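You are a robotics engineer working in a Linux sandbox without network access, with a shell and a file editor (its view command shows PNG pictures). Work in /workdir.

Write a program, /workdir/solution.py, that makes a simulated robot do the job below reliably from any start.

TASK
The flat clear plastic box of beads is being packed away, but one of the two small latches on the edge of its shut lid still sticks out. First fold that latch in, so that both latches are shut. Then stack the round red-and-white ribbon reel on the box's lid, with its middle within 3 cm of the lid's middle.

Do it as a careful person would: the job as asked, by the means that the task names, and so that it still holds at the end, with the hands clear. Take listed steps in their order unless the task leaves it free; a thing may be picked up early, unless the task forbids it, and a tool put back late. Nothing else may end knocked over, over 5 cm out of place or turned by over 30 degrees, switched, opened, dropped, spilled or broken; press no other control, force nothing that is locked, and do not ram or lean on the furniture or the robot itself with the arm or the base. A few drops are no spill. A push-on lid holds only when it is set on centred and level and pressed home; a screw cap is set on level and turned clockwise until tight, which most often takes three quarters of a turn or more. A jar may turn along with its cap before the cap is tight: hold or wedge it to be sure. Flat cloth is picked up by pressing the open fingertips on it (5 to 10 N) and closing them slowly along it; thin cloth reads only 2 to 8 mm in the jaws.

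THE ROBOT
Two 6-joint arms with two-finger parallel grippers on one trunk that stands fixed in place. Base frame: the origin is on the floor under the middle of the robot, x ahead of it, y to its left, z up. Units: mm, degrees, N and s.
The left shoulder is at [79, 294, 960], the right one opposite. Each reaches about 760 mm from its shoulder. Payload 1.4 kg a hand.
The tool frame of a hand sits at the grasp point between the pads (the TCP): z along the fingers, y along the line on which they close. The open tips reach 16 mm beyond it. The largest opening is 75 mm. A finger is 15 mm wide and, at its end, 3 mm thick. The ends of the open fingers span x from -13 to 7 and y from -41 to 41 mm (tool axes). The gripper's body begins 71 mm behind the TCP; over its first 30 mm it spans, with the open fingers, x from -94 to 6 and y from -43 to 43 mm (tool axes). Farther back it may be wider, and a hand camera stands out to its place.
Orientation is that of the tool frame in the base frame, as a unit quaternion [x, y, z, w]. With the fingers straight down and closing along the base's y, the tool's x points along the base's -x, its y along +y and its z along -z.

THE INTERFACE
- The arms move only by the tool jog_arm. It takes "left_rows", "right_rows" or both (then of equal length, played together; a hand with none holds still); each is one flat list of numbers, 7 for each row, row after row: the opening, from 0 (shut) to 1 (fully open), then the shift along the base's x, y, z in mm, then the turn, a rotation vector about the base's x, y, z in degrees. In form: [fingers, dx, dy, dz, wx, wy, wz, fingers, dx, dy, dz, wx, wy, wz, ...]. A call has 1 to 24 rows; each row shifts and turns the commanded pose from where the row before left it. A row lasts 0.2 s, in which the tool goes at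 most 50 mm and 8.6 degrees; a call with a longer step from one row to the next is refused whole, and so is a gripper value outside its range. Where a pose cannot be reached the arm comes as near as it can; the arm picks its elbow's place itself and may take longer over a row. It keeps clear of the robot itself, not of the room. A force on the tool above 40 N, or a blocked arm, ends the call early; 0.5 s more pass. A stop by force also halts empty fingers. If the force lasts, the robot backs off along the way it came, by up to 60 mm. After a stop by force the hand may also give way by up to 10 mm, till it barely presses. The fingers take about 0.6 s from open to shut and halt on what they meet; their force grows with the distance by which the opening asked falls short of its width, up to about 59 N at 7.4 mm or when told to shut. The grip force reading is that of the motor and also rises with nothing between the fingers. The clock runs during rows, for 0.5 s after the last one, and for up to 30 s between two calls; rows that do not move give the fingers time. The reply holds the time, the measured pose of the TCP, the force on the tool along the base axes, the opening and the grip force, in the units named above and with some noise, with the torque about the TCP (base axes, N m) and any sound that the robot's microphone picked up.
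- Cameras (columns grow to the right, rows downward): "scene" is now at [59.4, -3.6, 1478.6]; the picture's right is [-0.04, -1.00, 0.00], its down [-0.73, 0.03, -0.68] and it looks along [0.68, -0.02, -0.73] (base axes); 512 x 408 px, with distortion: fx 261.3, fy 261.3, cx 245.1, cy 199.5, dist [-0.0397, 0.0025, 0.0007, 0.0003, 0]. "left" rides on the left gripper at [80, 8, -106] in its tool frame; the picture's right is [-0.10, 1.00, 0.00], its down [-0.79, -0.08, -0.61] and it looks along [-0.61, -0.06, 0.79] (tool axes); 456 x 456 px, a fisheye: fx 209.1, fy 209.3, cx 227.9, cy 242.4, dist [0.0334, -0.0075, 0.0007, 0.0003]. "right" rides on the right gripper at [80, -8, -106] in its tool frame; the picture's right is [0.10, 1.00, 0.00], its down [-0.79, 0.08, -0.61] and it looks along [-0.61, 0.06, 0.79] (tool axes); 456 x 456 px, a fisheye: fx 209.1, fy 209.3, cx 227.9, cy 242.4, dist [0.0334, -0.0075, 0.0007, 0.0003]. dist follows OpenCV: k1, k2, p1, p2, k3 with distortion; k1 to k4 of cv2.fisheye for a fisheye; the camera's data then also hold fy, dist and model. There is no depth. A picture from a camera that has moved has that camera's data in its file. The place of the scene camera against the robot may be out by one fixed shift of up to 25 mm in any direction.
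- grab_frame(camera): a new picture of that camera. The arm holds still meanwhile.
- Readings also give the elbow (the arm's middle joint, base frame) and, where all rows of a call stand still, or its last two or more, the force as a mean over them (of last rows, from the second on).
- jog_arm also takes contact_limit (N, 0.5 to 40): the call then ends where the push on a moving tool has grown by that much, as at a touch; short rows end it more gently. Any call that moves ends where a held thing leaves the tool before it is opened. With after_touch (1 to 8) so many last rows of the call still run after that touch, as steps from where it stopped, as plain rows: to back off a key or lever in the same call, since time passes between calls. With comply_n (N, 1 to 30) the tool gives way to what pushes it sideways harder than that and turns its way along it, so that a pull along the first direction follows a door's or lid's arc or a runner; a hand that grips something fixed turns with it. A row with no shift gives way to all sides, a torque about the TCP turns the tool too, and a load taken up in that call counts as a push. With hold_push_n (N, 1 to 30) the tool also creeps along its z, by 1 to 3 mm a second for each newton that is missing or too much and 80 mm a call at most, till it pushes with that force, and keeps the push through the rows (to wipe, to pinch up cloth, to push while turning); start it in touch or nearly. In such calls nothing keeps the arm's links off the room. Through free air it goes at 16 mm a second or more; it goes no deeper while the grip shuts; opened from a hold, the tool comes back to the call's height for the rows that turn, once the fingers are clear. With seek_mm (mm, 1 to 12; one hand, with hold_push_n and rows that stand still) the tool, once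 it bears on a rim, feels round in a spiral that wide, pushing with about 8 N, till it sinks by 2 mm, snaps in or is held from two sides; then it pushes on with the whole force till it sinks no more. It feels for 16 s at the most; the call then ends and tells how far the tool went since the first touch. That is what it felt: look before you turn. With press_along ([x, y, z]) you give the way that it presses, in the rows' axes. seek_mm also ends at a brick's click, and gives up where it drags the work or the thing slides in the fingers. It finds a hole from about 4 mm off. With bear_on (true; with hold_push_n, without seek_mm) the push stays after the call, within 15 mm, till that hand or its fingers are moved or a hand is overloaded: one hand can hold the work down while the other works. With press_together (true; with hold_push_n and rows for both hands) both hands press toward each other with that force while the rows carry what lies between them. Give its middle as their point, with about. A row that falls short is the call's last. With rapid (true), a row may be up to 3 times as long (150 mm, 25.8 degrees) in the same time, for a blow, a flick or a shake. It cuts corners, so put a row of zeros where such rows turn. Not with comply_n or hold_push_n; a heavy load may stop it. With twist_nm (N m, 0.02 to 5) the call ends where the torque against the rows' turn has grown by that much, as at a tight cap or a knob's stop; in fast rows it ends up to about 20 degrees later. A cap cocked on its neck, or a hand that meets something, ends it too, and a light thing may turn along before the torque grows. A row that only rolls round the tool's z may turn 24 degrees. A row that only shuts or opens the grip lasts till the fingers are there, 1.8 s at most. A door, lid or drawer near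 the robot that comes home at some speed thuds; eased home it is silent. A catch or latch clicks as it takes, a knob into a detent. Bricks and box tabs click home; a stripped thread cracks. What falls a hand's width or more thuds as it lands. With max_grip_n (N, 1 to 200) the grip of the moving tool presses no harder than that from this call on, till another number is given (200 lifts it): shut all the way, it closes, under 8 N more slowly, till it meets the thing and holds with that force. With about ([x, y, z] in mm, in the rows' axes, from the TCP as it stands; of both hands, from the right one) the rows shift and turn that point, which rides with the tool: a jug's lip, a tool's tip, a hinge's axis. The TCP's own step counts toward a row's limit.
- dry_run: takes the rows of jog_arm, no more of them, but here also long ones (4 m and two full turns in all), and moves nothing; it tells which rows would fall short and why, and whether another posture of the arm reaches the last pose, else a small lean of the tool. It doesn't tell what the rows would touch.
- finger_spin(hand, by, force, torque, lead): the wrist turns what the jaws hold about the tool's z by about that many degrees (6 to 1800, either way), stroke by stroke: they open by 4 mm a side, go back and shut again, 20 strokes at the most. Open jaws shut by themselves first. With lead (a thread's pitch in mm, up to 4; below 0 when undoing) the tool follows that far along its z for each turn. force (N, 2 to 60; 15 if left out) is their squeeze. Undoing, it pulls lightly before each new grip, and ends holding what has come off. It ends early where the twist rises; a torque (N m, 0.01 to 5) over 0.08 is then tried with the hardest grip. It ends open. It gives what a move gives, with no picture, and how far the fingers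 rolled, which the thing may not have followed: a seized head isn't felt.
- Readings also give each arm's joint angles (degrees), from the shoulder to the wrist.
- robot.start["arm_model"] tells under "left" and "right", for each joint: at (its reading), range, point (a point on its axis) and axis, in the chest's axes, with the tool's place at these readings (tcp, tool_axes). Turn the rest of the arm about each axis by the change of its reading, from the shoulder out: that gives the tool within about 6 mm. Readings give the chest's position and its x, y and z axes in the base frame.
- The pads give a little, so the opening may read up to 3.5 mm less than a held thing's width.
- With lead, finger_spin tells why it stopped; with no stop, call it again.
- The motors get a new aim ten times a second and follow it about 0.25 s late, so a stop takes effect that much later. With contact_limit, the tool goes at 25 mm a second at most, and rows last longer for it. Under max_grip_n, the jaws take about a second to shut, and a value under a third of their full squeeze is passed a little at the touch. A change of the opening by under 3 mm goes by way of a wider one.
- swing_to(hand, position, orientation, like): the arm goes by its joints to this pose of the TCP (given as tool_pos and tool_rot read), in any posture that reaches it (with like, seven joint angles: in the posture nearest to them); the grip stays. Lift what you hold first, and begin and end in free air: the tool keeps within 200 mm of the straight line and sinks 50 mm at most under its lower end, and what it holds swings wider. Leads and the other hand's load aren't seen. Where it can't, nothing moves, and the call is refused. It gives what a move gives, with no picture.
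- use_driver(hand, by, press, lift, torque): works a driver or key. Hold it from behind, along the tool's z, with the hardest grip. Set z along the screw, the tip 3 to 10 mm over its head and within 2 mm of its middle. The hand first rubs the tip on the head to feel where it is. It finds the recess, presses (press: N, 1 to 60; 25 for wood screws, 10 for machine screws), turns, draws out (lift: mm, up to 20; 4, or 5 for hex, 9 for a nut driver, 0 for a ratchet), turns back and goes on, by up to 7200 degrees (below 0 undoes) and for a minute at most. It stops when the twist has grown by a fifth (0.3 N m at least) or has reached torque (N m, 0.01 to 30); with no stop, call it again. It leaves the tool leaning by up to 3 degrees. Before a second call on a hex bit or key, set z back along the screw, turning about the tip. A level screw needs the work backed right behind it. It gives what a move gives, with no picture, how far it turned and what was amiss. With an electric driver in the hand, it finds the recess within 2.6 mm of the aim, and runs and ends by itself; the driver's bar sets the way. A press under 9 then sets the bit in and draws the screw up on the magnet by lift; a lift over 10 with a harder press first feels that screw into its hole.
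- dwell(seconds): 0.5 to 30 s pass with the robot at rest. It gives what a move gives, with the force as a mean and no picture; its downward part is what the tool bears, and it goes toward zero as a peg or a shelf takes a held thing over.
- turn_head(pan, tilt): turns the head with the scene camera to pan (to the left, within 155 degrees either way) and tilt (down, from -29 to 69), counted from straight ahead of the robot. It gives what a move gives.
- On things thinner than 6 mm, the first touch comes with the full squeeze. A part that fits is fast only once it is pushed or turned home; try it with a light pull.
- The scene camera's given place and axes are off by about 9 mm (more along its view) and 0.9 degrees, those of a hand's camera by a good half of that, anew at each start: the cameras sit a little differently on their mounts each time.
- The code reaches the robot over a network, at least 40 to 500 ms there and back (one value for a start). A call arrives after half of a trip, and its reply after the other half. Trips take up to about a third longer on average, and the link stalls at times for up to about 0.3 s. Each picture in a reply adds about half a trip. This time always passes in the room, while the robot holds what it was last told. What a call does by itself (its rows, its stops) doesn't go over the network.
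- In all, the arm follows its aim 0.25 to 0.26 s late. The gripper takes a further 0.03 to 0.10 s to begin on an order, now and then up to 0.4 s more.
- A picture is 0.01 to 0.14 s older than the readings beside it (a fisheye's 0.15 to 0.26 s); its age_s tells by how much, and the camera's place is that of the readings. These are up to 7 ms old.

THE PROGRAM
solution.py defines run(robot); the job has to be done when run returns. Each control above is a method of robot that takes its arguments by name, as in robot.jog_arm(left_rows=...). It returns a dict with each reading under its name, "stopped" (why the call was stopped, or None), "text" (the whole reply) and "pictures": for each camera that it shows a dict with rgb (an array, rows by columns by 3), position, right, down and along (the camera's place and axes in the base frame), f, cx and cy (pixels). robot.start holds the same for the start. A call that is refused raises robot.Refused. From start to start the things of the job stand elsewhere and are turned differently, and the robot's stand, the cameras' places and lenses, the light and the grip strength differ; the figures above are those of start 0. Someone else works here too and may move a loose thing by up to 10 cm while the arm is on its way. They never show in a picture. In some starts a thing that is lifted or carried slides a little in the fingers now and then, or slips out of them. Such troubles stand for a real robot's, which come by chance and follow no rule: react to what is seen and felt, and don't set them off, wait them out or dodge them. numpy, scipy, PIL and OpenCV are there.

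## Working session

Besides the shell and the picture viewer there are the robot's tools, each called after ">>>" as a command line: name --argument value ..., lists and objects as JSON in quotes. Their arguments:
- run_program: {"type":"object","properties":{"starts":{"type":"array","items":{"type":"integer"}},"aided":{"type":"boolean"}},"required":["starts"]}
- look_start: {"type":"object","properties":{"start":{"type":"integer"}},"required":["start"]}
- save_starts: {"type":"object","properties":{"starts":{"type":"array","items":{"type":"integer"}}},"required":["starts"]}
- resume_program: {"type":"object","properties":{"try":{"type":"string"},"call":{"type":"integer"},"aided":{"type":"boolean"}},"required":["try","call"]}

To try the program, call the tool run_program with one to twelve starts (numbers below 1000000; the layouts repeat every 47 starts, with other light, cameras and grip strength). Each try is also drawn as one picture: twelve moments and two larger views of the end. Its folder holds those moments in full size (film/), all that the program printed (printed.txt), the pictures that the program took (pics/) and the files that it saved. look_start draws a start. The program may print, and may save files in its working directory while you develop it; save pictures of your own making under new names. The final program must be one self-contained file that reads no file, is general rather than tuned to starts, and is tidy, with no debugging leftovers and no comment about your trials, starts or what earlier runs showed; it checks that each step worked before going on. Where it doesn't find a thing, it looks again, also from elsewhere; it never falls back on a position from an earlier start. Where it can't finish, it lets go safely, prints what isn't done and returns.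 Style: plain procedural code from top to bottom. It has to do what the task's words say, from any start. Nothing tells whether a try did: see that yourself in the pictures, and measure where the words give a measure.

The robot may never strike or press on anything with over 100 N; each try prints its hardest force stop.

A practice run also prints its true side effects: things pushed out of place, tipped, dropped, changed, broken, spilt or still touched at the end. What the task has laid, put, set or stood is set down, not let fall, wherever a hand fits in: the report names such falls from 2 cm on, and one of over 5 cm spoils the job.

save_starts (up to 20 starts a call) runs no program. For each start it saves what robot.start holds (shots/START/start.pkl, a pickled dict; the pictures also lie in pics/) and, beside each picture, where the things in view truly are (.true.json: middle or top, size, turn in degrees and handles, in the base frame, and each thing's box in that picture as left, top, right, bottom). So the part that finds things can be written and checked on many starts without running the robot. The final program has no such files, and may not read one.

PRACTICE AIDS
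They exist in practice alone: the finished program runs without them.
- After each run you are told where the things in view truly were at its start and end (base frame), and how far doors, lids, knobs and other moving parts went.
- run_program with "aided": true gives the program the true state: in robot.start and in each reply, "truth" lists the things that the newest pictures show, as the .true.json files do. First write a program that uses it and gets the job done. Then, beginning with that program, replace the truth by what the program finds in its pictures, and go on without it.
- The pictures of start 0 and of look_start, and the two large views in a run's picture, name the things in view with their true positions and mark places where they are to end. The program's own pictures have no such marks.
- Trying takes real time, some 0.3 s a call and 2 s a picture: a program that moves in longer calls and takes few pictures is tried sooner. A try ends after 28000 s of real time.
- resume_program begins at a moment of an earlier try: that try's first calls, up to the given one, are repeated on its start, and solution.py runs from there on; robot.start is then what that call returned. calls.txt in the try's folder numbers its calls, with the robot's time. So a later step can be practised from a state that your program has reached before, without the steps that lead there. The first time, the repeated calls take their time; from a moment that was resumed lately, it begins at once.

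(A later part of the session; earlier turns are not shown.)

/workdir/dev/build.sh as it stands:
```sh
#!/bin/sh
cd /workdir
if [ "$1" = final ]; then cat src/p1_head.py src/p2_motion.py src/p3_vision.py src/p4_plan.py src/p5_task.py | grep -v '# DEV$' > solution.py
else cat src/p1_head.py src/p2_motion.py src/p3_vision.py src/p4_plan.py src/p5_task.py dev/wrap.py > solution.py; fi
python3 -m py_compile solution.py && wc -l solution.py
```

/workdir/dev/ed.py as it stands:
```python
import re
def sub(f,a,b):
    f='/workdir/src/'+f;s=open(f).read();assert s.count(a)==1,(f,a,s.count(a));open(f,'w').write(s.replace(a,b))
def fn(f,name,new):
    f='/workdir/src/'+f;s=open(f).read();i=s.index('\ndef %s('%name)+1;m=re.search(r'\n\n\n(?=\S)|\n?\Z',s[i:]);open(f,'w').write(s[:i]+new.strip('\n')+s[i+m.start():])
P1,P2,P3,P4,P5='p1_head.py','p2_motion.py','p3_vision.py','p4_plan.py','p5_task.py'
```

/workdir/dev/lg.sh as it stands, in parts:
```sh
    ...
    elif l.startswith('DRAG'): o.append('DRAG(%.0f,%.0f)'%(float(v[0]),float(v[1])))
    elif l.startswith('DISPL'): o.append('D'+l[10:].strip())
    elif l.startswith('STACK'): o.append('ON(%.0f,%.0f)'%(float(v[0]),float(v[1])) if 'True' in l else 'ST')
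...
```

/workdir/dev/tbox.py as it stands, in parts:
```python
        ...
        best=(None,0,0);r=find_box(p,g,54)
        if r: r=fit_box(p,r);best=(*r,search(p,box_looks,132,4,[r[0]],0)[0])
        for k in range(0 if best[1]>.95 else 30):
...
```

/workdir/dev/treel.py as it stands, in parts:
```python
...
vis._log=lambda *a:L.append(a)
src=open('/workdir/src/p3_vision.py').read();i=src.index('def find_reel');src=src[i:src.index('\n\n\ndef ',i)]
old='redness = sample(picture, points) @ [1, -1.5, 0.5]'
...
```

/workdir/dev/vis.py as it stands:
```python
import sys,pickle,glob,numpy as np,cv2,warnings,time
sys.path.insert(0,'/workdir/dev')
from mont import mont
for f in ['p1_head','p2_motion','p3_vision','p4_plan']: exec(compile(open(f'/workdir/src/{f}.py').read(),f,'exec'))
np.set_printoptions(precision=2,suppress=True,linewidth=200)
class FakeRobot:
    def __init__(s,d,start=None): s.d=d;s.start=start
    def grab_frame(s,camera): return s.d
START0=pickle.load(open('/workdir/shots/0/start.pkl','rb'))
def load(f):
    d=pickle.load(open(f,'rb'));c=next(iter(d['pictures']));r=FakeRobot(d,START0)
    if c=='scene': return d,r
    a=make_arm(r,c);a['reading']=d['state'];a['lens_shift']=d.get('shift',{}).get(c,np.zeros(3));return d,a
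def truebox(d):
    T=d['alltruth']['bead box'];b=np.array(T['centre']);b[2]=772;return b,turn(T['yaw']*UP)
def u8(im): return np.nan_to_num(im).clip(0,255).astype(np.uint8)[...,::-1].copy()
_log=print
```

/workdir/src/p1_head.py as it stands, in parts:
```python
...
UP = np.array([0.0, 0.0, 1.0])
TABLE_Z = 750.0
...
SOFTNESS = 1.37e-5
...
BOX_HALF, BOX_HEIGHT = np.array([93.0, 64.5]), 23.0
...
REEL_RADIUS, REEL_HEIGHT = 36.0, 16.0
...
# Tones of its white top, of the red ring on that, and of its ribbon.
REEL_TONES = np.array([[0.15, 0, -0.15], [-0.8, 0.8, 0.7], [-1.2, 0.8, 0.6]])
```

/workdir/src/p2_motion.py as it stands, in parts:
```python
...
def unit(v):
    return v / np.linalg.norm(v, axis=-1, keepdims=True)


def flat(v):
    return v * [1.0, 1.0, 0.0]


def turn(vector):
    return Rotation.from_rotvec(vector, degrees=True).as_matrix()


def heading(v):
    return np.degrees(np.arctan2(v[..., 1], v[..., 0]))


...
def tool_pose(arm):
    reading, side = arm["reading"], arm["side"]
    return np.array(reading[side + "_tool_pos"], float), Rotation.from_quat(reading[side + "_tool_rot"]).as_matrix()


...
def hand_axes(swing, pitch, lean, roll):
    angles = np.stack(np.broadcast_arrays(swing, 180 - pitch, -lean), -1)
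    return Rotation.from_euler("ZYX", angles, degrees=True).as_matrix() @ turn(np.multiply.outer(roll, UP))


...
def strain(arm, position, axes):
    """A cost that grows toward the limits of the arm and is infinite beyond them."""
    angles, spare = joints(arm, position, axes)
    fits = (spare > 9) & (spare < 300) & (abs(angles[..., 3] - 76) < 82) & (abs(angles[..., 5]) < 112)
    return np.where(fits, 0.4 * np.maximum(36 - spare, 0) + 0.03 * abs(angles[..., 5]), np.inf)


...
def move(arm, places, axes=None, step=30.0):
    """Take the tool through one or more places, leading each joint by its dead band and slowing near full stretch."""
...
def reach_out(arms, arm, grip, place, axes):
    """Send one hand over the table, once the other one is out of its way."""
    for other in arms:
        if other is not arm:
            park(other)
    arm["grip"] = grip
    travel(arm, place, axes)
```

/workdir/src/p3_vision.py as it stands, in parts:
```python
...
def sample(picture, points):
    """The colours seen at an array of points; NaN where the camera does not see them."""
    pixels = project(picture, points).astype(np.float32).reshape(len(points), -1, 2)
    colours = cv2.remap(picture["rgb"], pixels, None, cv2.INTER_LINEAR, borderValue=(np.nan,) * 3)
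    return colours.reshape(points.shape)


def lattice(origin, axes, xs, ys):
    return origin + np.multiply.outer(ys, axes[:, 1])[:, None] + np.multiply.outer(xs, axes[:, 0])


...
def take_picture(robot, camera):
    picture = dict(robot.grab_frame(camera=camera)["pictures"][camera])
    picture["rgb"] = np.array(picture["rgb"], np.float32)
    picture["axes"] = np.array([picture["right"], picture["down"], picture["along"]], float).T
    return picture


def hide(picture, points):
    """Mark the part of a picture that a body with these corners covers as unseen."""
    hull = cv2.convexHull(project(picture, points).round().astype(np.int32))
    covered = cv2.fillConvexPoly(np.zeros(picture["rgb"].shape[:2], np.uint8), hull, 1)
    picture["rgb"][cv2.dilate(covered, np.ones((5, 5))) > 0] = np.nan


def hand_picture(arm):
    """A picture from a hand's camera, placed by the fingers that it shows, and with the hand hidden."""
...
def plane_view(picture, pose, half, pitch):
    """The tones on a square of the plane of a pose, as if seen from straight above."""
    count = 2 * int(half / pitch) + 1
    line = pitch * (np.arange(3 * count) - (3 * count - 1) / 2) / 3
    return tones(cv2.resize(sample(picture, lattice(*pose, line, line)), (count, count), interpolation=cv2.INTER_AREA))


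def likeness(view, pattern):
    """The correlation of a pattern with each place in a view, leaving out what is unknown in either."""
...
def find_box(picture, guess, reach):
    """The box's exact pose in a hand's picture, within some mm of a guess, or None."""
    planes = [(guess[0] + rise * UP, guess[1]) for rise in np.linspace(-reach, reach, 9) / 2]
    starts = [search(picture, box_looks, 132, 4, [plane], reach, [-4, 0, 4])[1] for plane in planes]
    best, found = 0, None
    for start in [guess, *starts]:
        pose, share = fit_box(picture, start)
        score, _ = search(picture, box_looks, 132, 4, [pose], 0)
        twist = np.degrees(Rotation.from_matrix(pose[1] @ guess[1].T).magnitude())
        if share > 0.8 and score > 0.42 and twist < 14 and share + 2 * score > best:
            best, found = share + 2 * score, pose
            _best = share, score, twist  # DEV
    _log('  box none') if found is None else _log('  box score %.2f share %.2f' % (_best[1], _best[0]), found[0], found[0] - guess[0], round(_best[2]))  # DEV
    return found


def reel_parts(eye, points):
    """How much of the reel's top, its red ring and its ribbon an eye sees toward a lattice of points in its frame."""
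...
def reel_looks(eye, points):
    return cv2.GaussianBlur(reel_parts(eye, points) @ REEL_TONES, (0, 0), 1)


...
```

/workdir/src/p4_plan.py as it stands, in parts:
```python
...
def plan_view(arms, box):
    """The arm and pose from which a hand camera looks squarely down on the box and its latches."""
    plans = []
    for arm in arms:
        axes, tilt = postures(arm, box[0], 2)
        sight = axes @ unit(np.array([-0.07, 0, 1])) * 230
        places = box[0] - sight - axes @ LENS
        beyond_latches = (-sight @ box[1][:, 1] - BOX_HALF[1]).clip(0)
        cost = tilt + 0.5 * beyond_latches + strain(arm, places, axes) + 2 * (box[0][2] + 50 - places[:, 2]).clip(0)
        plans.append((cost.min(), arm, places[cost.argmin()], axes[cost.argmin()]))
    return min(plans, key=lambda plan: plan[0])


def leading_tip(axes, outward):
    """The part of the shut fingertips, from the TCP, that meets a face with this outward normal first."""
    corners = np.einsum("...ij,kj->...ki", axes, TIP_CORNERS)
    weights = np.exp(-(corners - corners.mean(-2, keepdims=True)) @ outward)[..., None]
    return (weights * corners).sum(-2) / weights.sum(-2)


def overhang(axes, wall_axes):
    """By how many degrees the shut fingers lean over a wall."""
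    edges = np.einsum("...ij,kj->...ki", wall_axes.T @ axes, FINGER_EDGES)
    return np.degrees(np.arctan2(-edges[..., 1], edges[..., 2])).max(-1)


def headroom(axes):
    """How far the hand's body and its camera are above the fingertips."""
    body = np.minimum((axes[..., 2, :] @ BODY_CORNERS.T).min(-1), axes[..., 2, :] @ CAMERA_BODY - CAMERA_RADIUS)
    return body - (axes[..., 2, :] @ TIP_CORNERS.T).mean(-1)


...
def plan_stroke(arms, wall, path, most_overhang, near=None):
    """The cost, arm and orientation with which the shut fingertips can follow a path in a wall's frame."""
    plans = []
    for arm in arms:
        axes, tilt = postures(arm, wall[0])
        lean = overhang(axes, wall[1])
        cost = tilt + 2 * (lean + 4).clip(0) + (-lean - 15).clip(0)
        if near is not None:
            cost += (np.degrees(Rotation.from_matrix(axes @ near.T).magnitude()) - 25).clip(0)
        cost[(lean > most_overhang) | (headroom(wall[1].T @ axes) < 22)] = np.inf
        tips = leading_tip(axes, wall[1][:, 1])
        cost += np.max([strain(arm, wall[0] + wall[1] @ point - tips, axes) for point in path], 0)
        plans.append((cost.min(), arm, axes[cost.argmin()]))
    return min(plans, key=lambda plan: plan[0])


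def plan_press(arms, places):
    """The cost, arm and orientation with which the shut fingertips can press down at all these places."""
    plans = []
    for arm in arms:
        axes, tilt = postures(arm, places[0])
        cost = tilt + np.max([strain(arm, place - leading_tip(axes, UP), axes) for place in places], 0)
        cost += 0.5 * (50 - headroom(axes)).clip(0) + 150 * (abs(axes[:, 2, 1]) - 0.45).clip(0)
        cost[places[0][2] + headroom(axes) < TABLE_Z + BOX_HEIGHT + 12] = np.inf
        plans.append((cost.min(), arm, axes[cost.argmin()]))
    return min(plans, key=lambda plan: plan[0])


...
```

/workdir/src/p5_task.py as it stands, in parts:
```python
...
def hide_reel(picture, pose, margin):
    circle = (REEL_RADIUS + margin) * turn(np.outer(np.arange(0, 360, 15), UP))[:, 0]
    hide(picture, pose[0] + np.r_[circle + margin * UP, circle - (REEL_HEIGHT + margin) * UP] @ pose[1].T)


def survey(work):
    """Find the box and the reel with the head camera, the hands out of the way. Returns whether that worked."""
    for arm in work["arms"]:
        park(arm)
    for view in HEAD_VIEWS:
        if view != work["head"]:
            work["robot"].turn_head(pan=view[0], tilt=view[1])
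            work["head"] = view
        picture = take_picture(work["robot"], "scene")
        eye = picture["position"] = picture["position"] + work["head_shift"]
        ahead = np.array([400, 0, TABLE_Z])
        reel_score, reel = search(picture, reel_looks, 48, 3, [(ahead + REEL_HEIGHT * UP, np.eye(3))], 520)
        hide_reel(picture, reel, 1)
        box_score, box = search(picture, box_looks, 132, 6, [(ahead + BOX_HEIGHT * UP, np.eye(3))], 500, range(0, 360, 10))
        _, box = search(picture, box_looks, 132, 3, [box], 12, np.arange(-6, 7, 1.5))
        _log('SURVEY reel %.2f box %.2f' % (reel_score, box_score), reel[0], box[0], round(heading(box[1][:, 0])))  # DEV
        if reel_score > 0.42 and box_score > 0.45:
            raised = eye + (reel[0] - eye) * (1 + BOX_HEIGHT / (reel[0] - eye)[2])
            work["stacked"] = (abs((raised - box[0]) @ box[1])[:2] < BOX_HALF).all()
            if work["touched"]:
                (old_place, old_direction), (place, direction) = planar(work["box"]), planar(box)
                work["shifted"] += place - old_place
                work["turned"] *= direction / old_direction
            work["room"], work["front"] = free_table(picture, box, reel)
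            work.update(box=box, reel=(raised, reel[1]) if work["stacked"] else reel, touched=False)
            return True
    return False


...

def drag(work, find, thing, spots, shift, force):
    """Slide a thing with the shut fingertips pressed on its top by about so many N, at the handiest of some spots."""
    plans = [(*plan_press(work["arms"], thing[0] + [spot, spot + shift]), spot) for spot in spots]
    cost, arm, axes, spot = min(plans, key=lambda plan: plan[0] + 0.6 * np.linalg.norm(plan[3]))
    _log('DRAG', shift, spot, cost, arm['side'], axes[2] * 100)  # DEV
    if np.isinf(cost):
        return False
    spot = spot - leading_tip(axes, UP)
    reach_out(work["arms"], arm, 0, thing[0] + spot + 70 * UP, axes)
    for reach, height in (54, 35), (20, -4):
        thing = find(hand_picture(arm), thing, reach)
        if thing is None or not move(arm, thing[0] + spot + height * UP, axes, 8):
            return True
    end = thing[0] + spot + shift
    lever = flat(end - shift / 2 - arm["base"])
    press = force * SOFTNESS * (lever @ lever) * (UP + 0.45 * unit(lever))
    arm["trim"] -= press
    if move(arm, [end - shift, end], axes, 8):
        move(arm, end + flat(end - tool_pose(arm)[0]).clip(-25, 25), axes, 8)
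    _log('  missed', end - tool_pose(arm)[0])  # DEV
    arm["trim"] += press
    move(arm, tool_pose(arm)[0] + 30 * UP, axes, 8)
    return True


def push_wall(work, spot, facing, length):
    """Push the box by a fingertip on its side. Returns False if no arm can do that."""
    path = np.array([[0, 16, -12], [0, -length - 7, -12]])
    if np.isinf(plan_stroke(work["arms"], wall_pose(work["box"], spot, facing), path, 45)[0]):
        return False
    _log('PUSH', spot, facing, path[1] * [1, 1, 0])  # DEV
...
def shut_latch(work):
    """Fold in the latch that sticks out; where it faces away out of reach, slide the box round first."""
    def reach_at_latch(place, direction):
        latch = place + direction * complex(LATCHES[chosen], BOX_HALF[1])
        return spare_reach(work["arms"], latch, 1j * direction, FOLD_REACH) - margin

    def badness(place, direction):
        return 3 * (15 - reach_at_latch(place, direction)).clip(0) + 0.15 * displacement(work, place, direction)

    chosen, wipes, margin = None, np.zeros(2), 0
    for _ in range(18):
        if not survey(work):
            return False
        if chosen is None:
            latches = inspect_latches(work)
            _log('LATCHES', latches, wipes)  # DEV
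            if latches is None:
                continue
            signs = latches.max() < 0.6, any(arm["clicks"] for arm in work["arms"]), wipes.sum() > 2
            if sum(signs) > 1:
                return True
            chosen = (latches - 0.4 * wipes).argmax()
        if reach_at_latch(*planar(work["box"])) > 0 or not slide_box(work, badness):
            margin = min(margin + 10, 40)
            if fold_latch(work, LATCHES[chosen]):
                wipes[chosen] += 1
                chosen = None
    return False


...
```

View /tmp/m.png

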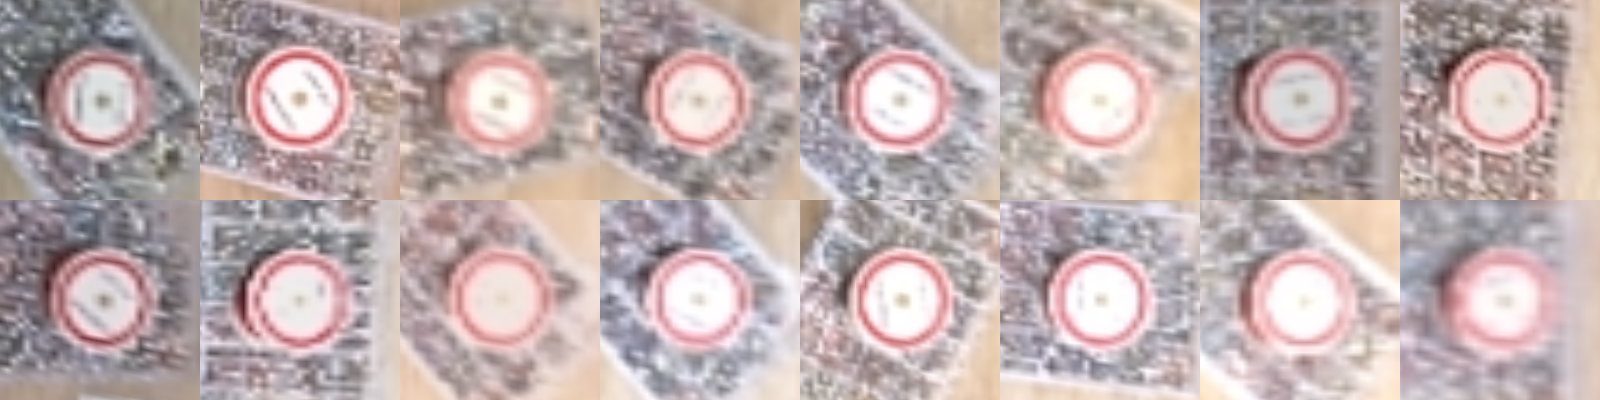

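```bash
cd /workdir/dev; python3 - <<'E'
from ed import *
sub(P1,"[[0.15, 0, -0.15], [-0.8, 0.8, 0.7], [-1.2, 0.8, 0.6]]","[[0.25, 0, -0.1], [-0.8, 0.8, 0.7], [-1.1, 0.8, 0.65]]")
sub(P3,"@ REEL_TONES, (0, 0), 1)","@ REEL_TONES, (0, 0), 1.3)")
sub(P5,"latches.max() < 0.6","latches.max() < 0.8")
sub(P5,"reel_score > 0.42","reel_score > 0.45")
fn(P3,'find_reel','''
def facing_pose(picture, place, normal, level):
    """The pose at a place whose z is this normal and whose x lies level, across the line of sight."""
    side = unit(np.cross(level, place - picture["position"]))
    return place, np.column_stack([side, np.cross(normal, side), normal])


def fit_reel(picture, place, level):
    """Refine the reel's pose by its red parts; also the share of the redness that is left unexplained."""
    def parts_at(change):
        position, axes = place + change[:3], upright @ turn([*change[3:], 0])
        return reel_parts((eye - position) @ axes, (points - position) @ axes)

    def misfit(change, blur):
        parts = np.where(seen[..., None], np.dstack([parts_at(change), seen, redness]), 0)
        parts = cv2.GaussianBlur(parts, (0, 0), blur)[seen]
        rest = parts[:, :4] @ np.linalg.lstsq(parts[:, :4], parts[:, 4], rcond=None)[0] - parts[:, 4]
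        return np.r_[rest / (parts[:, 4].std() + 1) / len(rest) ** 0.5, 0.007 * change[:3], 0.003 * change[3:]]

    eye, line, change = picture["position"], np.arange(-45, 46), np.zeros(5)
    upright = facing_pose(picture, place, level, level)[1]
    points = lattice(*facing_pose(picture, place, unit(eye - place), level), line, line)
    red, green, blue = np.moveaxis(sample(picture, points), -1, 0)
    redness = (red - 1.1 * np.maximum(1.5 * green - 0.5 * blue, blue)).clip(0)
    seen = np.isfinite(redness) & ndimage.binary_dilation(parts_at(change).any(-1), iterations=6)
    if seen.sum() < 500 or redness[seen].std() < 8:
        return None, 1
    for blur in 3, 1.3:
        fit = least_squares(misfit, change, args=(blur,), max_nfev=15, ftol=1e-4)
        change = fit.x
    return (place + change[:3], upright @ turn([*change[3:], 0])), 2 * fit.cost


def find_reel(picture, guess, reach):
    """The reel's pose in a hand's picture, within some mm of a guess, or None."""
    def looks(eye, points):
        return reel_looks(eye @ to_reel, points @ to_reel)

    place, level, nearer = guess[0], guess[1][:, 2], unit(picture["position"] - guess[0])
    screen = facing_pose(picture, place, nearer, level)[1]
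    to_reel = screen.T @ facing_pose(picture, place, level, level)[1]
    found, least = None, 0.25
    for distance in np.linspace(-0.8, 0.8, 5) * reach:
        score, (start, _) = search(picture, looks, 44, 2, (place + distance * nearer, screen), reach)
        pose, rest = fit_reel(picture, start, level) if score > 0.3 else (None, 1)
        if rest < least:
            found, least = pose, rest
            _score = score  # DEV
    _log('  reel not found') if found is None else _log('  reel score %.2f rest %.2f' % (_score, least), found[0], found[1][:2, 2] * 57, found[0] - guess[0])  # DEV
    return found
''')
fn(P3,'search','''
def search(picture, looks, half, pitch, guess, reach, turns=(0,)):
    """The score and pose at which a thing that looks so fits best, in the plane of a guessed pose."""
    origin, axes = guess
    line = pitch * np.arange(-(half // pitch), half // pitch + 1)
    view = plane_view(picture, guess, half + reach, pitch)
    found = []
    for angle in turns:
        turned = axes @ turn(angle * UP)
        pattern = looks((picture["position"] - origin) @ turned, lattice(0, turn(-angle * UP), line, line))
        score = likeness(view, pattern)
        ys, xs = pitch * (np.indices(score.shape).reshape(2, -1) - len(score) // 2)
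        best = np.where(np.hypot(xs, ys) <= reach, score.ravel(), -1).argmax()
        found.append((score.flat[best], (origin + axes @ [xs[best], ys[best], 0], turned)))
    return max(found, key=lambda one: one[0])
''')
sub(P3,"132, 4, [plane], reach","132, 4, plane, reach")
sub(P3,"132, 4, [pose], 0","132, 4, pose, 0")
sub(P5,"""        ahead = np.array([400, 0, TABLE_Z])
        reel_score, reel = search(picture, reel_looks, 48, 3, [(ahead + REEL_HEIGHT * UP, np.eye(3))], 520)
        hide_reel(picture, reel, 1)
        box_score, box = search(picture, box_looks, 132, 6, [(ahead + BOX_HEIGHT * UP, np.eye(3))], 500, range(0, 360, 10))
        _, box = search(picture, box_looks, 132, 3, [box], 12, np.arange(-6, 7, 1.5))
""","""        reel, box = ((np.array([400, 0, TABLE_Z + height]), np.eye(3)) for height in (REEL_HEIGHT, BOX_HEIGHT))
        reel_score, reel = search(picture, reel_looks, 48, 3, reel, 520)
        hide_reel(picture, reel, 1)
        box_score, box = search(picture, box_looks, 132, 6, box, 500, range(0, 360, 10))
        _, box = search(picture, box_looks, 132, 3, box, 12, np.arange(-6, 7, 1.5))
""")
fn(P2,'postures','''
def postures(arm, target, coarse=1, near=None):
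    """Many orientations of the hand at a target, and their costs for tilting and for turning far from a given one."""
    grid = np.mgrid[-20:61:5 * coarse, -50:51:5 * coarse, -105:106:7.5 * coarse].reshape(3, -1)
    axes = hand_axes(heading(target - arm["base"]), *grid)
    cost = np.degrees(np.arccos(-axes[:, 2, 2].clip(-1, 1)))
    if near is not None:
        cost += (np.degrees(Rotation.from_matrix(axes @ near.T).magnitude()) - 25).clip(0)
    return axes, cost
''')
sub(P4,"""        axes, tilt = postures(arm, wall[0])
        lean = overhang(axes, wall[1])
        cost = tilt + 2 * (lean + 4).clip(0) + (-lean - 15).clip(0)
        if near is not None:
            cost += (np.degrees(Rotation.from_matrix(axes @ near.T).magnitude()) - 25).clip(0)
""","""        axes, cost = postures(arm, wall[0], near=near)
        lean = overhang(axes, wall[1])
        cost += 2 * (lean + 4).clip(0) + (-lean - 15).clip(0)
""")
fn(P4,'plan_press','''
def plan_press(arms, middle, spots, shift, near=None):
    """The cost, arm, orientation and TCP offset with which the shut fingertips can drag a top at one of some spots."""
    plans = []
    for arm in arms:
        axes, awkwardness = postures(arm, middle, near=near)
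        awkwardness += 0.5 * (50 - headroom(axes)).clip(0) + 150 * (abs(axes[:, 2, 1]) - 0.45).clip(0)
        awkwardness[middle[2] + headroom(axes) < TABLE_Z + BOX_HEIGHT + 12] = np.inf
        for spot in spots:
            offsets = spot - leading_tip(axes, UP)
            cost = awkwardness + 0.6 * np.linalg.norm(spot)
            cost += np.maximum(strain(arm, middle + offsets, axes), strain(arm, middle + shift + offsets, axes))
            plans.append((cost.min(), arm, axes[cost.argmin()], offsets[cost.argmin()]))
    return min(plans, key=lambda plan: plan[0])
''')
fn(P5,'drag','''
def drag(work, find, thing, spots, shift, force):
    """Slide a thing with the shut fingertips pressed on its top by about so many N. Returns False if no arm can."""
    cost, arm, axes, offset = plan_press(work["arms"], thing[0], spots, shift)
    _log('DRAG', shift, offset, cost, arm['side'], axes[2] * 100)  # DEV
    if np.isinf(cost):
        return False
    reach_out(work["arms"], arm, 0, thing[0] + offset + 70 * UP, axes)
    thing = find(hand_picture(arm), thing, 54)
    if thing is None:
        return True
    cost, _, axes, offset = plan_press([arm], thing[0], spots, shift, near=axes)
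    _log('  again', offset, cost, axes[2] * 100)  # DEV
    if np.isinf(cost) or not move(arm, thing[0] + offset + 35 * UP, axes, 8):
        return False
    thing = find(hand_picture(arm), thing, 20)
    if thing is None or not move(arm, thing[0] + offset - 4 * UP, axes, 8):
        return True
    _log('  landed', tool_pose(arm)[0] - thing[0] - offset)  # DEV
    end = thing[0] + offset + shift
    lever = flat(end - shift / 2 - arm["base"])
    press = force * SOFTNESS * (lever @ lever) * (UP + 0.45 * unit(lever))
    arm["trim"] -= press
    if move(arm, [end - shift, end], axes, 8):
        move(arm, end + flat(end - tool_pose(arm)[0]).clip(-25, 25), axes, 8)
    _log('  missed', end - tool_pose(arm)[0])  # DEV
    arm["trim"] += press
    move(arm, tool_pose(arm)[0] + 30 * UP, axes, 8)
    return True
''')
for f in 'tbox.py',:
    s=open(f).read().replace('[r[0]],0)','r[0],0)');open(f,'w').write(s)
E
cat > tsurv.py <<'E'
from vis import *
S=[];seen=set()
for f in sorted(glob.glob('/workdir/runs/0[1-9]*/g*scene.pkl')):
    if f[14:17]<sys.argv[1]: continue
    d,r=load(f);T=d['alltruth']
    if 'ribbon reel' not in T: continue
    c=np.array(T['ribbon reel']['centre']);k=(f[:-15],*(c//20))
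    if k in seen: continue
    seen.add(k);p=take_picture(r,'scene')
    sr,reel=search(p,reel_looks,48,3,(np.array([400,0,766.]),np.eye(3)),520)
    hide(p,reel[0]+turn(np.outer(np.arange(0,360,20),UP))[:,0]*45-5*UP)
    o,op=search(p,reel_looks,48,3,(np.array([400,0,766.]),np.eye(3)),520)
    S.append((round(float(sr),2),round(float(o),2),int(np.linalg.norm(flat(reel[0]-c))),f[14:-10]))
print(len(S),sorted(S)[:6],sorted(S,key=lambda s:-s[1])[:3],max(s[2] for s in S))
E
python3 tsurv.py 015; time python3 treel.py 023 | grep -v 'rest 0.0' 
```

```text
78 [(0.56, 0.38, 15, '024_start174/g046'), (0.59, 0.39, 33, '023_start137/g116'), (0.6, 0.38, 5, '024_start174/g006'), (0.61, 0.38, 23, '023_start137/g006'), (0.62, 0.35, 21, '016_start6/g050'), (0.62, 0.39, 4, '020_start1/g006')] [(0.64, 0.39, 4, '016_start1/g006'), (0.65, 0.39, 4, '016_start1/g030'), (0.62, 0.39, 4, '020_start1/g006')] 50
023_start114/g038_right L 48 score 0.70 rest 0.14 [-1.2  0.4  4.1] [0. 1.]
023_start114/g072_right L 26 not found None 
023_start99/g044_left L 43 score 0.77 rest 0.10 [ 1.  -8.1  9.3] [-2.  2.]
024_start161/g036_right L 48 score 0.64 rest 0.19 [0.5 0.4 4.5] [-1.  1.]
024_start161/g047_right L 48 score 0.63 rest 0.19 [0.5 0.6 4.9] [-1.  1.]
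024_start161/g058_right L 48 score 0.64 rest 0.19 [-0.6  0.3  3.9] [-1.  1.]
024_start161/g068_right H 48 score 0.71 rest 0.10 [ 2.4 -1.2  4.1] [-1.  2.]
024_start161/g070_right L 48 score 0.66 rest 0.20 [-0.   0.5  4. ] [-1.  1.]
024_start161/g081_right L 48 score 0.64 rest 0.17 [-0.   0.4  4.2] [-1.  2.]
024_start161/g092_right L 48 score 0.64 rest 0.20 [-0.2  0.5  4.1] [-1.  1.]
024_start161/g104_right L 48 score 0.65 rest 0.22 [0.4 0.8 4. ] [-1.  1.]
024_start161/g116_right L 48 score 0.62 rest 0.21 [-1.   0.8  4.4] [-1.  1.]
024_start161/g140_right L 48 score 0.81 rest 0.14 [0.4 2.3 3.8] [-1.  1.]
024_start166/g057_right L 48 score 0.73 rest 0.11 [-0.9 -0.7  5.1] [-1. -1.]
024_start170/g079_right H 47 score 0.70 rest 0.10 [ 5.9  3.  17.4] [-4. -2.]
024_start170/g081_right L 52 score 0.70 rest 0.15 [ 0.8  0.8 16.8] [-4. -1.]
024_start170/g136_right L 52 score 0.76 rest 0.14 [-1.3  3.9 17.1] [-4. -2.]
024_start173/g067_left L 42 score 0.80 rest 0.10 [ 2.7 -2.7 -0.5] [-1. -0.]
024_start174/g034_right L 44 score 0.78 rest 0.14 [-0.3 -2.8 -9.5] [4. 2.]
024_start187/g060_left L 49 score 0.80 rest 0.11 [ 0.9 -6.4  6.2] [-2.  3.]
real	2m59.100s
user	2m57.604s
sys	0m1.643s
```

```bash
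cd /workdir; sed -i 's/found, least = None, 0.25/found, least = None, 0.32/' src/p3_vision.py; sed -n '/^78 /,/^98 /p' runs/024_start172/dev.log | sed 's/stack_reel>//' | cut -c1-200; grep -h -B1 'set down' runs/02[34]*/dev.log | grep -o '\[[^[]*$' | tr '\n' ' '
```

```text
78 141.4 r carry_reel>view_box>reach_out>travel [423.5, 168.7, 892.1] F [-2.8, -4.5, -0.1] o 74.8 0.1 | -0.0 [484.0, 188.0, 760.0] 119.0 [637.0, -48.0, 758.0] 0
79 GRAB right carry_reel>view_box>hand_picture
  box score 0.70 share 1.00 [485.1 173.4 766.1] [ -8.6 -12.2  -6.9] 3
80 148.3 r carry_reel>travel [592.2, -43.3, 852.9] F [10.1, 4.6, -0.6] o 74.8 0.0 | -0.0 [484.0, 188.0, 760.0] 119.0 [637.0, -48.0, 758.0] 0
81 149.6 r carry_reel>travel [605.1, -66.5, 838.6] F [0.7, -0.6, 1.8] o 74.8 0.1 | -0.0 [484.0, 188.0, 760.0] 119.0 [637.0, -48.0, 758.0] 0
82 GRAB right carry_reel>hand_picture
  reel score 0.80 rest 0.03 [638.8 -54.9 752.2] [3.2 0.6] [-7.6 -2.2  7.1]
  carry 7.6632860345889915 [44.3 44.7] [ 0.  0. -0.]
83 152.3 r carry_reel>grip_reel>move_exactly [608.3, -65.8, 776.9] F [-8.5, -3.3, 2.9] o 74.8 0.0 | -0.0 [484.0, 188.0, 760.0] 119.0 [637.0, -48.0, 758.0] 0
84 153.1 r carry_reel>grip_reel>move_exactly [615.6, -65.7, 780.8] F [-3.2, -0.2, 0.0] o 74.8 0.1 | -0.0 [484.0, 188.0, 760.0] 119.0 [637.0, -48.0, 758.0] 0
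85 GRAB right carry_reel>grip_reel>hand_picture
  reel score 0.86 rest 0.05 [640.4 -54.1 753.8] [3.7 0.8] [ 1.   0.5 -0.3]
86 155.2 r carry_reel>grip_reel>move_exactly [619.8, -62.9, 762.3] F [1.1, 1.9, 1.7] o 74.8 0.1 | -0.0 [484.0, 188.0, 760.0] 119.0 [637.0, -48.0, 758.0] 0
87 155.9 r carry_reel>grip_reel>move_exactly [614.7, -64.2, 755.0] F [1.7, 0.9, 0.7] o 74.8 0.1 | -0.0 [484.0, 188.0, 760.0] 119.0 [637.0, -48.0, 758.0] 0
88 157.1 r carry_reel>grip_reel>move_exactly [634.7, -54.4, 754.8] F [-10.4, -5.7, 2.6] o 74.8 0.1 | -0.0 [484.0, 188.0, 760.0] 119.0 [638.0, -48.0, 758.0] 0
89 157.9 r carry_reel>grip_reel>move_exactly [637.2, -56.4, 755.6] F [-4.3, -0.6, 1.6] o 74.8 0.0 | -0.0 [484.0, 188.0, 760.0] 119.0 [638.0, -48.0, 758.0] 0
90 159.2 r carry_reel>grip_reel>set_grip [637.3, -56.7, 755.6] F [-2.7, -0.5, 1.1] o 70.8 22.7 | -0.0 [484.0, 188.0, 760.0] 119.0 [639.0, -49.0, 758.0] 0
91 160.8 r carry_reel>move_exactly [635.7, -59.8, 793.5] F [-1.2, -1.7, -3.9] o 70.8 22.5 | -0.0 [484.0, 188.0, 760.0] 119.0 [636.0, -53.0, 795.0] 1
92 161.8 r carry_reel>move_exactly [638.4, -55.2, 799.8] F [-6.8, -3.8, -1.4] o 70.8 22.5 | -0.0 [484.0, 188.0, 760.0] 119.0 [641.0, -51.0, 802.0] 0
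93 165.2 r carry_reel [484.7, 168.3, 808.5] F [4.1, 3.4, -0.4] o 70.8 22.5 | -0.0 [484.0, 188.0, 760.0] 119.0 [484.0, 181.0, 809.0] 1
94 GRAB right carry_reel>hand_picture
  box none
95 168.0 r carry_reel [483.2, 169.5, 781.2] F [3.0, 1.7, 1.6] o 71.1 21.9 | -0.0 [484.0, 188.0, 760.0] 119.0 [484.0, 181.0, 782.0] 1
  set down [ 0.9 -0.8 -3.7]
96 169.3 r carry_reel>let_go>set_grip [483.4, 169.7, 780.7] F [-3.0, -5.0, 1.0] o 75.0 0.0 | -0.0 [484.0, 188.0, 760.0] 119.0 [484.0, 181.0, 781.0] 0
97 171.5 r carry_reel>let_go [475.3, 158.6, 826.3] F [4.1, 4.6, -3.1] o 75.0 0.0 | -0.0 [484.0, 188.0, 760.0] 119.0 [484.0, 181.0, 781.0] 0
98 172.4 r survey>park>travel [476.4, 159.2, 853.2] F [-6.1, -7.7, -0.3] o 75.0 0.0 | -0.0 [484.0, 188.0, 760.0] 119.0 [484.0, 181.0, 781.0] 0
[537.0, 54.0, 781.0] 0 [5.1 3.6 5.7] [605.0, 187.0, 781.0] 0 [ 0.6 -0.7 -4.3] [620.0, 176.0, 781.0] 0 [ 1.3 -0.7 -3.2] [651.0, 119.0, 782.0] 1 [ 1.4 -2.3  0.8] [693.0, 112.0, 782.0] 1 [ 3.5 -1.5  1.5] [723.0, 74.0, 787.0] 10 [ 5.6 -2.3  6. ] [547.0, 236.0, 782.0] 1 [ 3.4 -1.1  2.2] [680.0, 250.0, 782.0] 1 [2.8 0.5 1. ] [718.0, -8.0, 789.0] 12 [ 3.3 -1.6  2.9] [580.0, 183.0, 788.0] 12 [5.  1.9 6.2] [542.0, 175.0, 784.0] 4 [4.9 1.6 3. ] [484.0, 181.0, 782.0] 1 [ 0.9 -0.8 -3.7] [610.0, 158.0, 783.0] 3 [ 1.9 -2.   1.4] [714.0, -34.0, 788.0] 11 [2.7 1.1 3.1] [736.0, 70.0, 787.0] 10 [ 2.5 -2.5  4.3] 
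```

```bash
cd /workdir; sed -i "s/    elif l.startswith('DISPL')/    elif l.startswith('  landed'): o.append('land(%.0f,%.0f)'%(float(v[0]),float(v[1])))\n    elif l.startswith('DISPL')/" dev/lg.sh; dev/build.sh; python3 -c "print([141+l for l in (2,3,9,10,11,12,14,15,17,18,22,23,24,26,27,28,35,36,37,38,39,40,41,42,44,45)])"
```

```text
1071 solution.py
[143, 144, 150, 151, 152, 153, 155, 156, 158, 159, 163, 164, 165, 167, 168, 169, 176, 177, 178, 179, 180, 181, 182, 183, 185, 186]
```

>>> run_program --starts '[143,150,152,164,177,179,180,185,156,167]' --aided true

```text
start 143: the program ran to its end; ended at 92 s after 48 calls; force stops 0; side effects: none; picture: runs/025_start143/film.png
truly, at the start (base frame, mm): left bead box latch middle [406.0, 121.0, 772.0], turned to 70.0 degrees (shut 0.0, open 70.0); ribbon reel middle [480.0, -111.0, 758.0], turned 126.0 degrees; bead box middle [492.0, 131.0, 760.0], turned 61.0 degrees; elastic cord hank middle [418.0, 84.0, 755.0], turned 85.0 degrees; bead box lid middle [492.0, 131.0, 772.0], turned to -0.0 degrees (shut 0.0, open 184.0)
truly, at the end (base frame, mm): left bead box latch middle [409.0, 119.0, 767.0], turned to -0.0 degrees (shut 0.0, open 70.0); ribbon reel middle [496.0, 130.0, 781.0], turned 148.0 degrees; bead box middle [492.0, 131.0, 760.0], turned 61.0 degrees; right bead box latch middle [459.0, 208.0, 767.0], turned to -0.0 degrees (shut 0.0, open 70.0); bead box lid middle [492.0, 131.0, 772.0], turned to -0.0 degrees (shut 0.0, open 184.0); elastic cord hank middle [418.0, 84.0, 755.0], turned 85.0 degrees
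truly, parts that move: left bead box latch turns from 0 (shut) to 70 (open) degrees: 70 at the start, -0 to 70 on the way, -0 at the end; bead box lid turns from 0 (shut) to 184 (open) degrees: -0 at the start, -0 to -0 on the way, -0 at the end; right bead box latch turns from 0 (shut) to 70 (open) degrees: -0 at the start, -0 to -0 on the way, -0 at the end; kitchen scale tare button slides from 0 (shut) to 2 (open) mm: -0 at the start, -0 to -0 on the way, -0 at the end

start 150: the program ran to its end; ended at 135 s after 61 calls; force stops 0; side effects: none; picture: runs/025_start150/film.png
truly, at the start (base frame, mm): ribbon reel middle [591.0, -95.0, 758.0], turned -147.0 degrees; bead box middle [662.0, 130.0, 760.0], turned -38.0 degrees; bead box lid middle [661.0, 129.0, 772.0], turned to -0.0 degrees (shut 0.0, open 184.0)
truly, at the end (base frame, mm): left bead box latch middle [662.0, 213.0, 767.0], turned to -0.0 degrees (shut 0.0, open 70.0); ribbon reel middle [660.0, 127.0, 781.0], turned -125.0 degrees; bead box middle [661.0, 130.0, 760.0], turned -38.0 degrees; elastic cord hank middle [626.0, 210.0, 755.0], turned -13.0 degrees
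truly, parts that move: bead box lid turns from 0 (shut) to 184 (open) degrees: -0 at the start, -0 to -0 on the way, -0 at the end; felt flower turns from 0 (shut) to 55 (open) degrees: 0.2 at the start, 0.2 to 0.2 on the way, 0.2 at the end; left bead box latch turns from 0 (shut) to 70 (open) degrees: 70 at the start, -0 to 70 on the way, -0 at the end; right bead box latch turns from 0 (shut) to 70 (open) degrees: -0 at the start, -0 to -0 on the way, -0 at the end; crackle bead turns from 0 (shut) to 55 (open) degrees: -0 at the start, -0 to -0 on the way, -0 at the end; glue pot switch turns from 12 (shut) to -12 (open) degrees: 12 at the start, 12 to 12 on the way, 12 at the end; kitchen scale tare button slides from 0 (shut) to 2 (open) mm: -0 at the start, -0 to -0 on the way, -0 at the end; felt flower turns from 0 (shut) to 55 (open) degrees: 0.2 at the start, 0.2 to 0.2 on the way, 0.2 at the end

start 152: the program ran to its end; ended at 79 s after 47 calls; force stops 0; side effects: none; picture: runs/025_start152/film.png
truly, at the start (base frame, mm): ribbon reel middle [479.0, -106.0, 758.0], turned -179.0 degrees; bead box middle [667.0, 161.0, 760.0], turned 144.0 degrees; tailor's chalk middle [661.0, -368.0, 753.0], turned -70.0 degrees; bead box lid middle [667.0, 161.0, 772.0], turned to -0.0 degrees (shut 0.0, open 184.0)
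truly, at the end (base frame, mm): left bead box latch middle [669.0, 78.0, 767.0], turned to -0.0 degrees (shut 0.0, open 70.0); ribbon reel middle [672.0, 165.0, 781.0], turned -145.0 degrees; bead box middle [666.0, 161.0, 760.0], turned 144.0 degrees; tailor's chalk middle [661.0, -368.0, 753.0], turned -70.0 degrees; index card middle [680.0, 350.0, 751.0], turned -85.0 degrees; right bead box latch middle [587.0, 136.0, 767.0], turned to -0.0 degrees (shut 0.0, open 70.0)
truly, parts that move: bead box lid turns from 0 (shut) to 184 (open) degrees: -0 at the start, -0 to -0 on the way, -0 at the end; winder crank turns from 0 (shut) to 360 (open) degrees: 0 at the start, 0 to 0 on the way, 0 at the end; left bead box latch turns from 0 (shut) to 70 (open) degrees: 70 at the start, 0 to 70 on the way, -0 at the end; right bead box latch turns from 0 (shut) to 70 (open) degrees: -0 at the start, -0 to -0 on the way, -0 at the end; glue pot switch turns from 12 (shut) to -12 (open) degrees: 12 at the start, 12 to 12 on the way, 12 at the end; felt flower turns from 0 (shut) to 55 (open) degrees: 0.2 at the start, 0.2 to 0.2 on the way, 0.2 at the end; felt flower turns from 0 (shut) to 55 (open) degrees: 0 at the start, 0 to 0 on the way, 0 at the end; felt flower turns from 0 (shut) to 55 (open) degrees: 0.2 at the start, 0.2 to 0.2 on the way, 0.2 at the end

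start 164: the program ran to its end; ended at 71 s after 42 calls; force stops 0; side effects: none; picture: runs/025_start164/film.png
truly, at the start (base frame, mm): ribbon reel middle [532.0, -129.0, 758.0], turned -117.0 degrees; bead box middle [517.0, 177.0, 760.0], turned -34.0 degrees; elastic cord hank middle [477.0, 255.0, 755.0], turned -10.0 degrees; bead box lid middle [517.0, 176.0, 772.0], turned to -0.0 degrees (shut 0.0, open 184.0); index card middle [730.0, 350.0, 751.0], turned -85.0 degrees
truly, at the end (base frame, mm): left bead box latch middle [513.0, 260.0, 767.0], turned to 0.0 degrees (shut 0.0, open 70.0); ribbon reel middle [516.0, 174.0, 781.0], turned -90.0 degrees; bead box middle [517.0, 177.0, 760.0], turned -34.0 degrees; elastic cord hank middle [477.0, 255.0, 755.0], turned -10.0 degrees; bead box lid middle [517.0, 176.0, 772.0], turned to -0.0 degrees (shut 0.0, open 184.0)
truly, parts that move: bead box lid turns from 0 (shut) to 184 (open) degrees: -0 at the start, -0 to -0 on the way, -0 at the end; left bead box latch turns from 0 (shut) to 70 (open) degrees: 70 at the start, 0 to 70 on the way, 0 at the end; right bead box latch turns from 0 (shut) to 70 (open) degrees: -0 at the start, -0 to -0 on the way, -0 at the end; kitchen scale tare button slides from 0 (shut) to 2 (open) mm: -0 at the start, -0 to -0 on the way, -0 at the end

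start 177: the program ran to its end; ended at 92 s after 44 calls; force stops 0; side effects: none; picture: runs/025_start177/film.png
truly, at the start (base frame, mm): ribbon reel middle [471.0, -259.0, 758.0], turned -157.0 degrees; bead box middle [688.0, -7.0, 760.0], turned -2.0 degrees; bead box lid middle [688.0, -7.0, 772.0], turned to -0.0 degrees (shut 0.0, open 184.0); index card middle [730.0, 300.0, 751.0], turned -85.0 degrees
truly, at the end (base frame, mm): left bead box latch middle [640.0, 61.0, 767.0], turned to 0.0 degrees (shut 0.0, open 70.0); ribbon reel middle [691.0, -6.0, 781.0], turned -137.0 degrees; bead box middle [688.0, -7.0, 760.0], turned -2.0 degrees; winder crank middle [604.0, 695.0, 802.0], turned to 0.0 degrees (shut 0.0, open 360.0)
truly, parts that move: bead box lid turns from 0 (shut) to 184 (open) degrees: -0 at the start, -0 to -0 on the way, -0 at the end; winder crank turns from 0 (shut) to 360 (open) degrees: 0 at the start, 0 to 0 on the way, 0 at the end; left bead box latch turns from 0 (shut) to 70 (open) degrees: 70 at the start, 0 to 70 on the way, 0 at the end; felt flower turns from 0 (shut) to 55 (open) degrees: 0.2 at the start, 0.2 to 0.2 on the way, 0.2 at the end; right bead box latch turns from 0 (shut) to 70 (open) degrees: -0 at the start, -0 to -0 on the way, -0 at the end; crackle bead turns from 0 (shut) to 55 (open) degrees: -0 at the start, -0 to -0 on the way, -0 at the end

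start 179: the program ran to its end; ended at 163 s after 74 calls; force stops 0; side effects: none; picture: runs/025_start179/film.png
truly, at the start (base frame, mm): ribbon reel middle [613.0, -162.0, 758.0], turned 125.0 degrees; bead box middle [647.0, 56.0, 760.0], turned -58.0 degrees; bead box lid middle [647.0, 56.0, 772.0], turned to -0.0 degrees (shut 0.0, open 184.0); index card middle [730.0, 350.0, 751.0], turned -85.0 degrees
truly, at the end (base frame, mm): left bead box latch middle [670.0, 127.0, 767.0], turned to -0.0 degrees (shut 0.0, open 70.0); ribbon reel middle [650.0, 50.0, 781.0], turned 144.0 degrees; bead box middle [646.0, 47.0, 760.0], turned -54.0 degrees
truly, parts that move: bead box lid turns from 0 (shut) to 184 (open) degrees: -0 at the start, -0 to -0 on the way, -0 at the end; felt flower turns from 0 (shut) to 55 (open) degrees: 0.2 at the start, 0.2 to 0.2 on the way, 0.2 at the end; felt flower turns from 0 (shut) to 55 (open) degrees: 0 at the start, 0 to 0 on the way, 0 at the end; left bead box latch turns from 0 (shut) to 70 (open) degrees: 70 at the start, 0 to 70 on the way, -0 at the end; right bead box latch turns from 0 (shut) to 70 (open) degrees: -0 at the start, -0 to -0 on the way, -0 at the end; felt flower turns from 0 (shut) to 55 (open) degrees: 0.2 at the start, 0.2 to 0.2 on the way, 0.2 at the end; glue pot switch turns from 12 (shut) to -12 (open) degrees: 12 at the start, 12 to 12 on the way, 12 at the end; kitchen scale tare button slides from 0 (shut) to 2 (open) mm: -0 at the start, -0 to -0 on the way, -0 at the end

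start 180: the program ran to its end; ended at 195 s after 92 calls; force stops 0; side effects: none; picture: runs/025_start180/film.png
truly, at the start (base frame, mm): ribbon reel middle [594.0, -145.0, 758.0], turned -24.0 degrees; bead box middle [583.0, 160.0, 760.0], turned -124.0 degrees; bead box lid middle [583.0, 160.0, 772.0], turned to -0.0 degrees (shut 0.0, open 184.0)
truly, at the end (base frame, mm): left bead box latch middle [663.0, 164.0, 767.0], turned to -0.0 degrees (shut 0.0, open 70.0); ribbon reel middle [584.0, 163.0, 781.0], turned 0.0 degrees; bead box middle [581.0, 153.0, 760.0], turned -120.0 degrees; tailor's chalk middle [661.0, -368.0, 753.0], turned -70.0 degrees; bead box lid middle [580.0, 153.0, 772.0], turned to -0.0 degrees (shut 0.0, open 184.0); index card middle [680.0, 350.0, 751.0], turned -85.0 degrees
truly, parts that move: bead box lid turns from 0 (shut) to 184 (open) degrees: -0 at the start, -0 to 0.1 on the way, -0 at the end; winder crank turns from 0 (shut) to 360 (open) degrees: 0 at the start, 0 to 0 on the way, 0 at the end; glue pot switch turns from 12 (shut) to -12 (open) degrees: 12 at the start, 12 to 12 on the way, 12 at the end; left bead box latch turns from 0 (shut) to 70 (open) degrees: 70 at the start, -0 to 70 on the way, -0 at the end; right bead box latch turns from 0 (shut) to 70 (open) degrees: -0 at the start, -0 to -0 on the way, -0 at the end; felt flower turns from 0 (shut) to 55 (open) degrees: 0.2 at the start, 0.2 to 0.2 on the way, 0.2 at the end; felt flower turns from 0 (shut) to 55 (open) degrees: 0 at the start, 0 to 0 on the way, 0 at the end; kitchen scale tare button slides from 0 (shut) to 2 (open) mm: -0 at the start, -0 to -0 on the way, -0 at the end

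start 185: the program ran to its end; ended at 159 s after 70 calls; force stops 0; side effects: none; picture: runs/025_start185/film.png
truly, at the start (base frame, mm): ribbon reel middle [688.0, -201.0, 758.0], turned -19.0 degrees; bead box middle [670.0, 95.0, 760.0], turned -6.0 degrees; bead box lid middle [670.0, 95.0, 772.0], turned to -0.0 degrees (shut 0.0, open 184.0); index card middle [780.0, 350.0, 751.0], turned -85.0 degrees
truly, at the end (base frame, mm): left bead box latch middle [626.0, 166.0, 767.0], turned to -0.0 degrees (shut 0.0, open 70.0); ribbon reel middle [674.0, 92.0, 781.0], turned 7.0 degrees; bead box middle [670.0, 95.0, 760.0], turned -6.0 degrees; elastic cord hank middle [597.0, 144.0, 755.0], turned 19.0 degrees
truly, parts that move: bead box lid turns from 0 (shut) to 184 (open) degrees: -0 at the start, -0 to 0.2 on the way, -0 at the end; left bead box latch turns from 0 (shut) to 70 (open) degrees: 70 at the start, -0 to 70 on the way, -0 at the end; right bead box latch turns from 0 (shut) to 70 (open) degrees: -0 at the start, -0 to -0 on the way, -0 at the end; kitchen scale tare button slides from 0 (shut) to 2 (open) mm: -0 at the start, -0 to -0 on the way, -0 at the end; felt flower turns from 0 (shut) to 55 (open) degrees: 0.2 at the start, 0.2 to 0.2 on the way, 0.2 at the end; felt flower turns from 0 (shut) to 55 (open) degrees: 0 at the start, 0 to 0 on the way, 0 at the end; felt flower turns from 0 (shut) to 55 (open) degrees: 0.2 at the start, 0.2 to 0.2 on the way, 0.2 at the end

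start 156: the program ran to its end; ended at 75 s after 41 calls; force stops 0; side effects: none; picture: runs/025_start156/film.png
truly, at the start (base frame, mm): ribbon reel middle [492.0, -142.0, 758.0], turned -143.0 degrees; bead box middle [583.0, 126.0, 760.0], turned -3.0 degrees; bead box lid middle [583.0, 126.0, 772.0], turned to -0.0 degrees (shut 0.0, open 184.0)
truly, at the end (base frame, mm): left bead box latch middle [536.0, 195.0, 767.0], turned to -0.0 degrees (shut 0.0, open 70.0); ribbon reel middle [583.0, 125.0, 781.0], turned -117.0 degrees; bead box middle [583.0, 126.0, 760.0], turned -3.0 degrees; elastic cord hank middle [508.0, 172.0, 755.0], turned 22.0 degrees; bead box lid middle [583.0, 126.0, 772.0], turned to -0.0 degrees (shut 0.0, open 184.0)
truly, parts that move: bead box lid turns from 0 (shut) to 184 (open) degrees: -0 at the start, -0 to -0 on the way, -0 at the end; left bead box latch turns from 0 (shut) to 70 (open) degrees: 70 at the start, -0 to 70 on the way, -0 at the end; right bead box latch turns from 0 (shut) to 70 (open) degrees: -0 at the start, -0 to -0 on the way, -0 at the end; felt flower turns from 0 (shut) to 55 (open) degrees: 0.2 at the start, 0.2 to 0.2 on the way, 0.2 at the end

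start 167: the program ran to its end; ended at 91 s after 48 calls; force stops 0; side effects: none; picture: runs/025_start167/film.png
truly, at the start (base frame, mm): ribbon reel middle [672.0, -68.0, 758.0], turned -131.0 degrees; bead box middle [587.0, 161.0, 760.0], turned 151.0 degrees; bead box lid middle [587.0, 161.0, 772.0], turned to -0.0 degrees (shut 0.0, open 184.0)
truly, at the end (base frame, mm): left bead box latch middle [599.0, 78.0, 767.0], turned to 0.0 degrees (shut 0.0, open 70.0); ribbon reel middle [594.0, 172.0, 781.0], turned -111.0 degrees; bead box middle [587.0, 161.0, 760.0], turned 151.0 degrees; right bead box latch middle [510.0, 127.0, 767.0], turned to -0.0 degrees (shut 0.0, open 70.0); bead box lid middle [587.0, 161.0, 772.0], turned to -0.0 degrees (shut 0.0, open 184.0)
truly, parts that move: bead box lid turns from 0 (shut) to 184 (open) degrees: -0 at the start, -0 to -0 on the way, -0 at the end; left bead box latch turns from 0 (shut) to 70 (open) degrees: 70 at the start, 0 to 70 on the way, 0 at the end; right bead box latch turns from 0 (shut) to 70 (open) degrees: -0 at the start, -0 to -0 on the way, -0 at the end; felt flower turns from 0 (shut) to 55 (open) degrees: 0.2 at the start, 0.2 to 0.2 on the way, 0.2 at the end; winder crank turns from 0 (shut) to 360 (open) degrees: 0 at the start, 0 to 0 on the way, 0 at the end
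```

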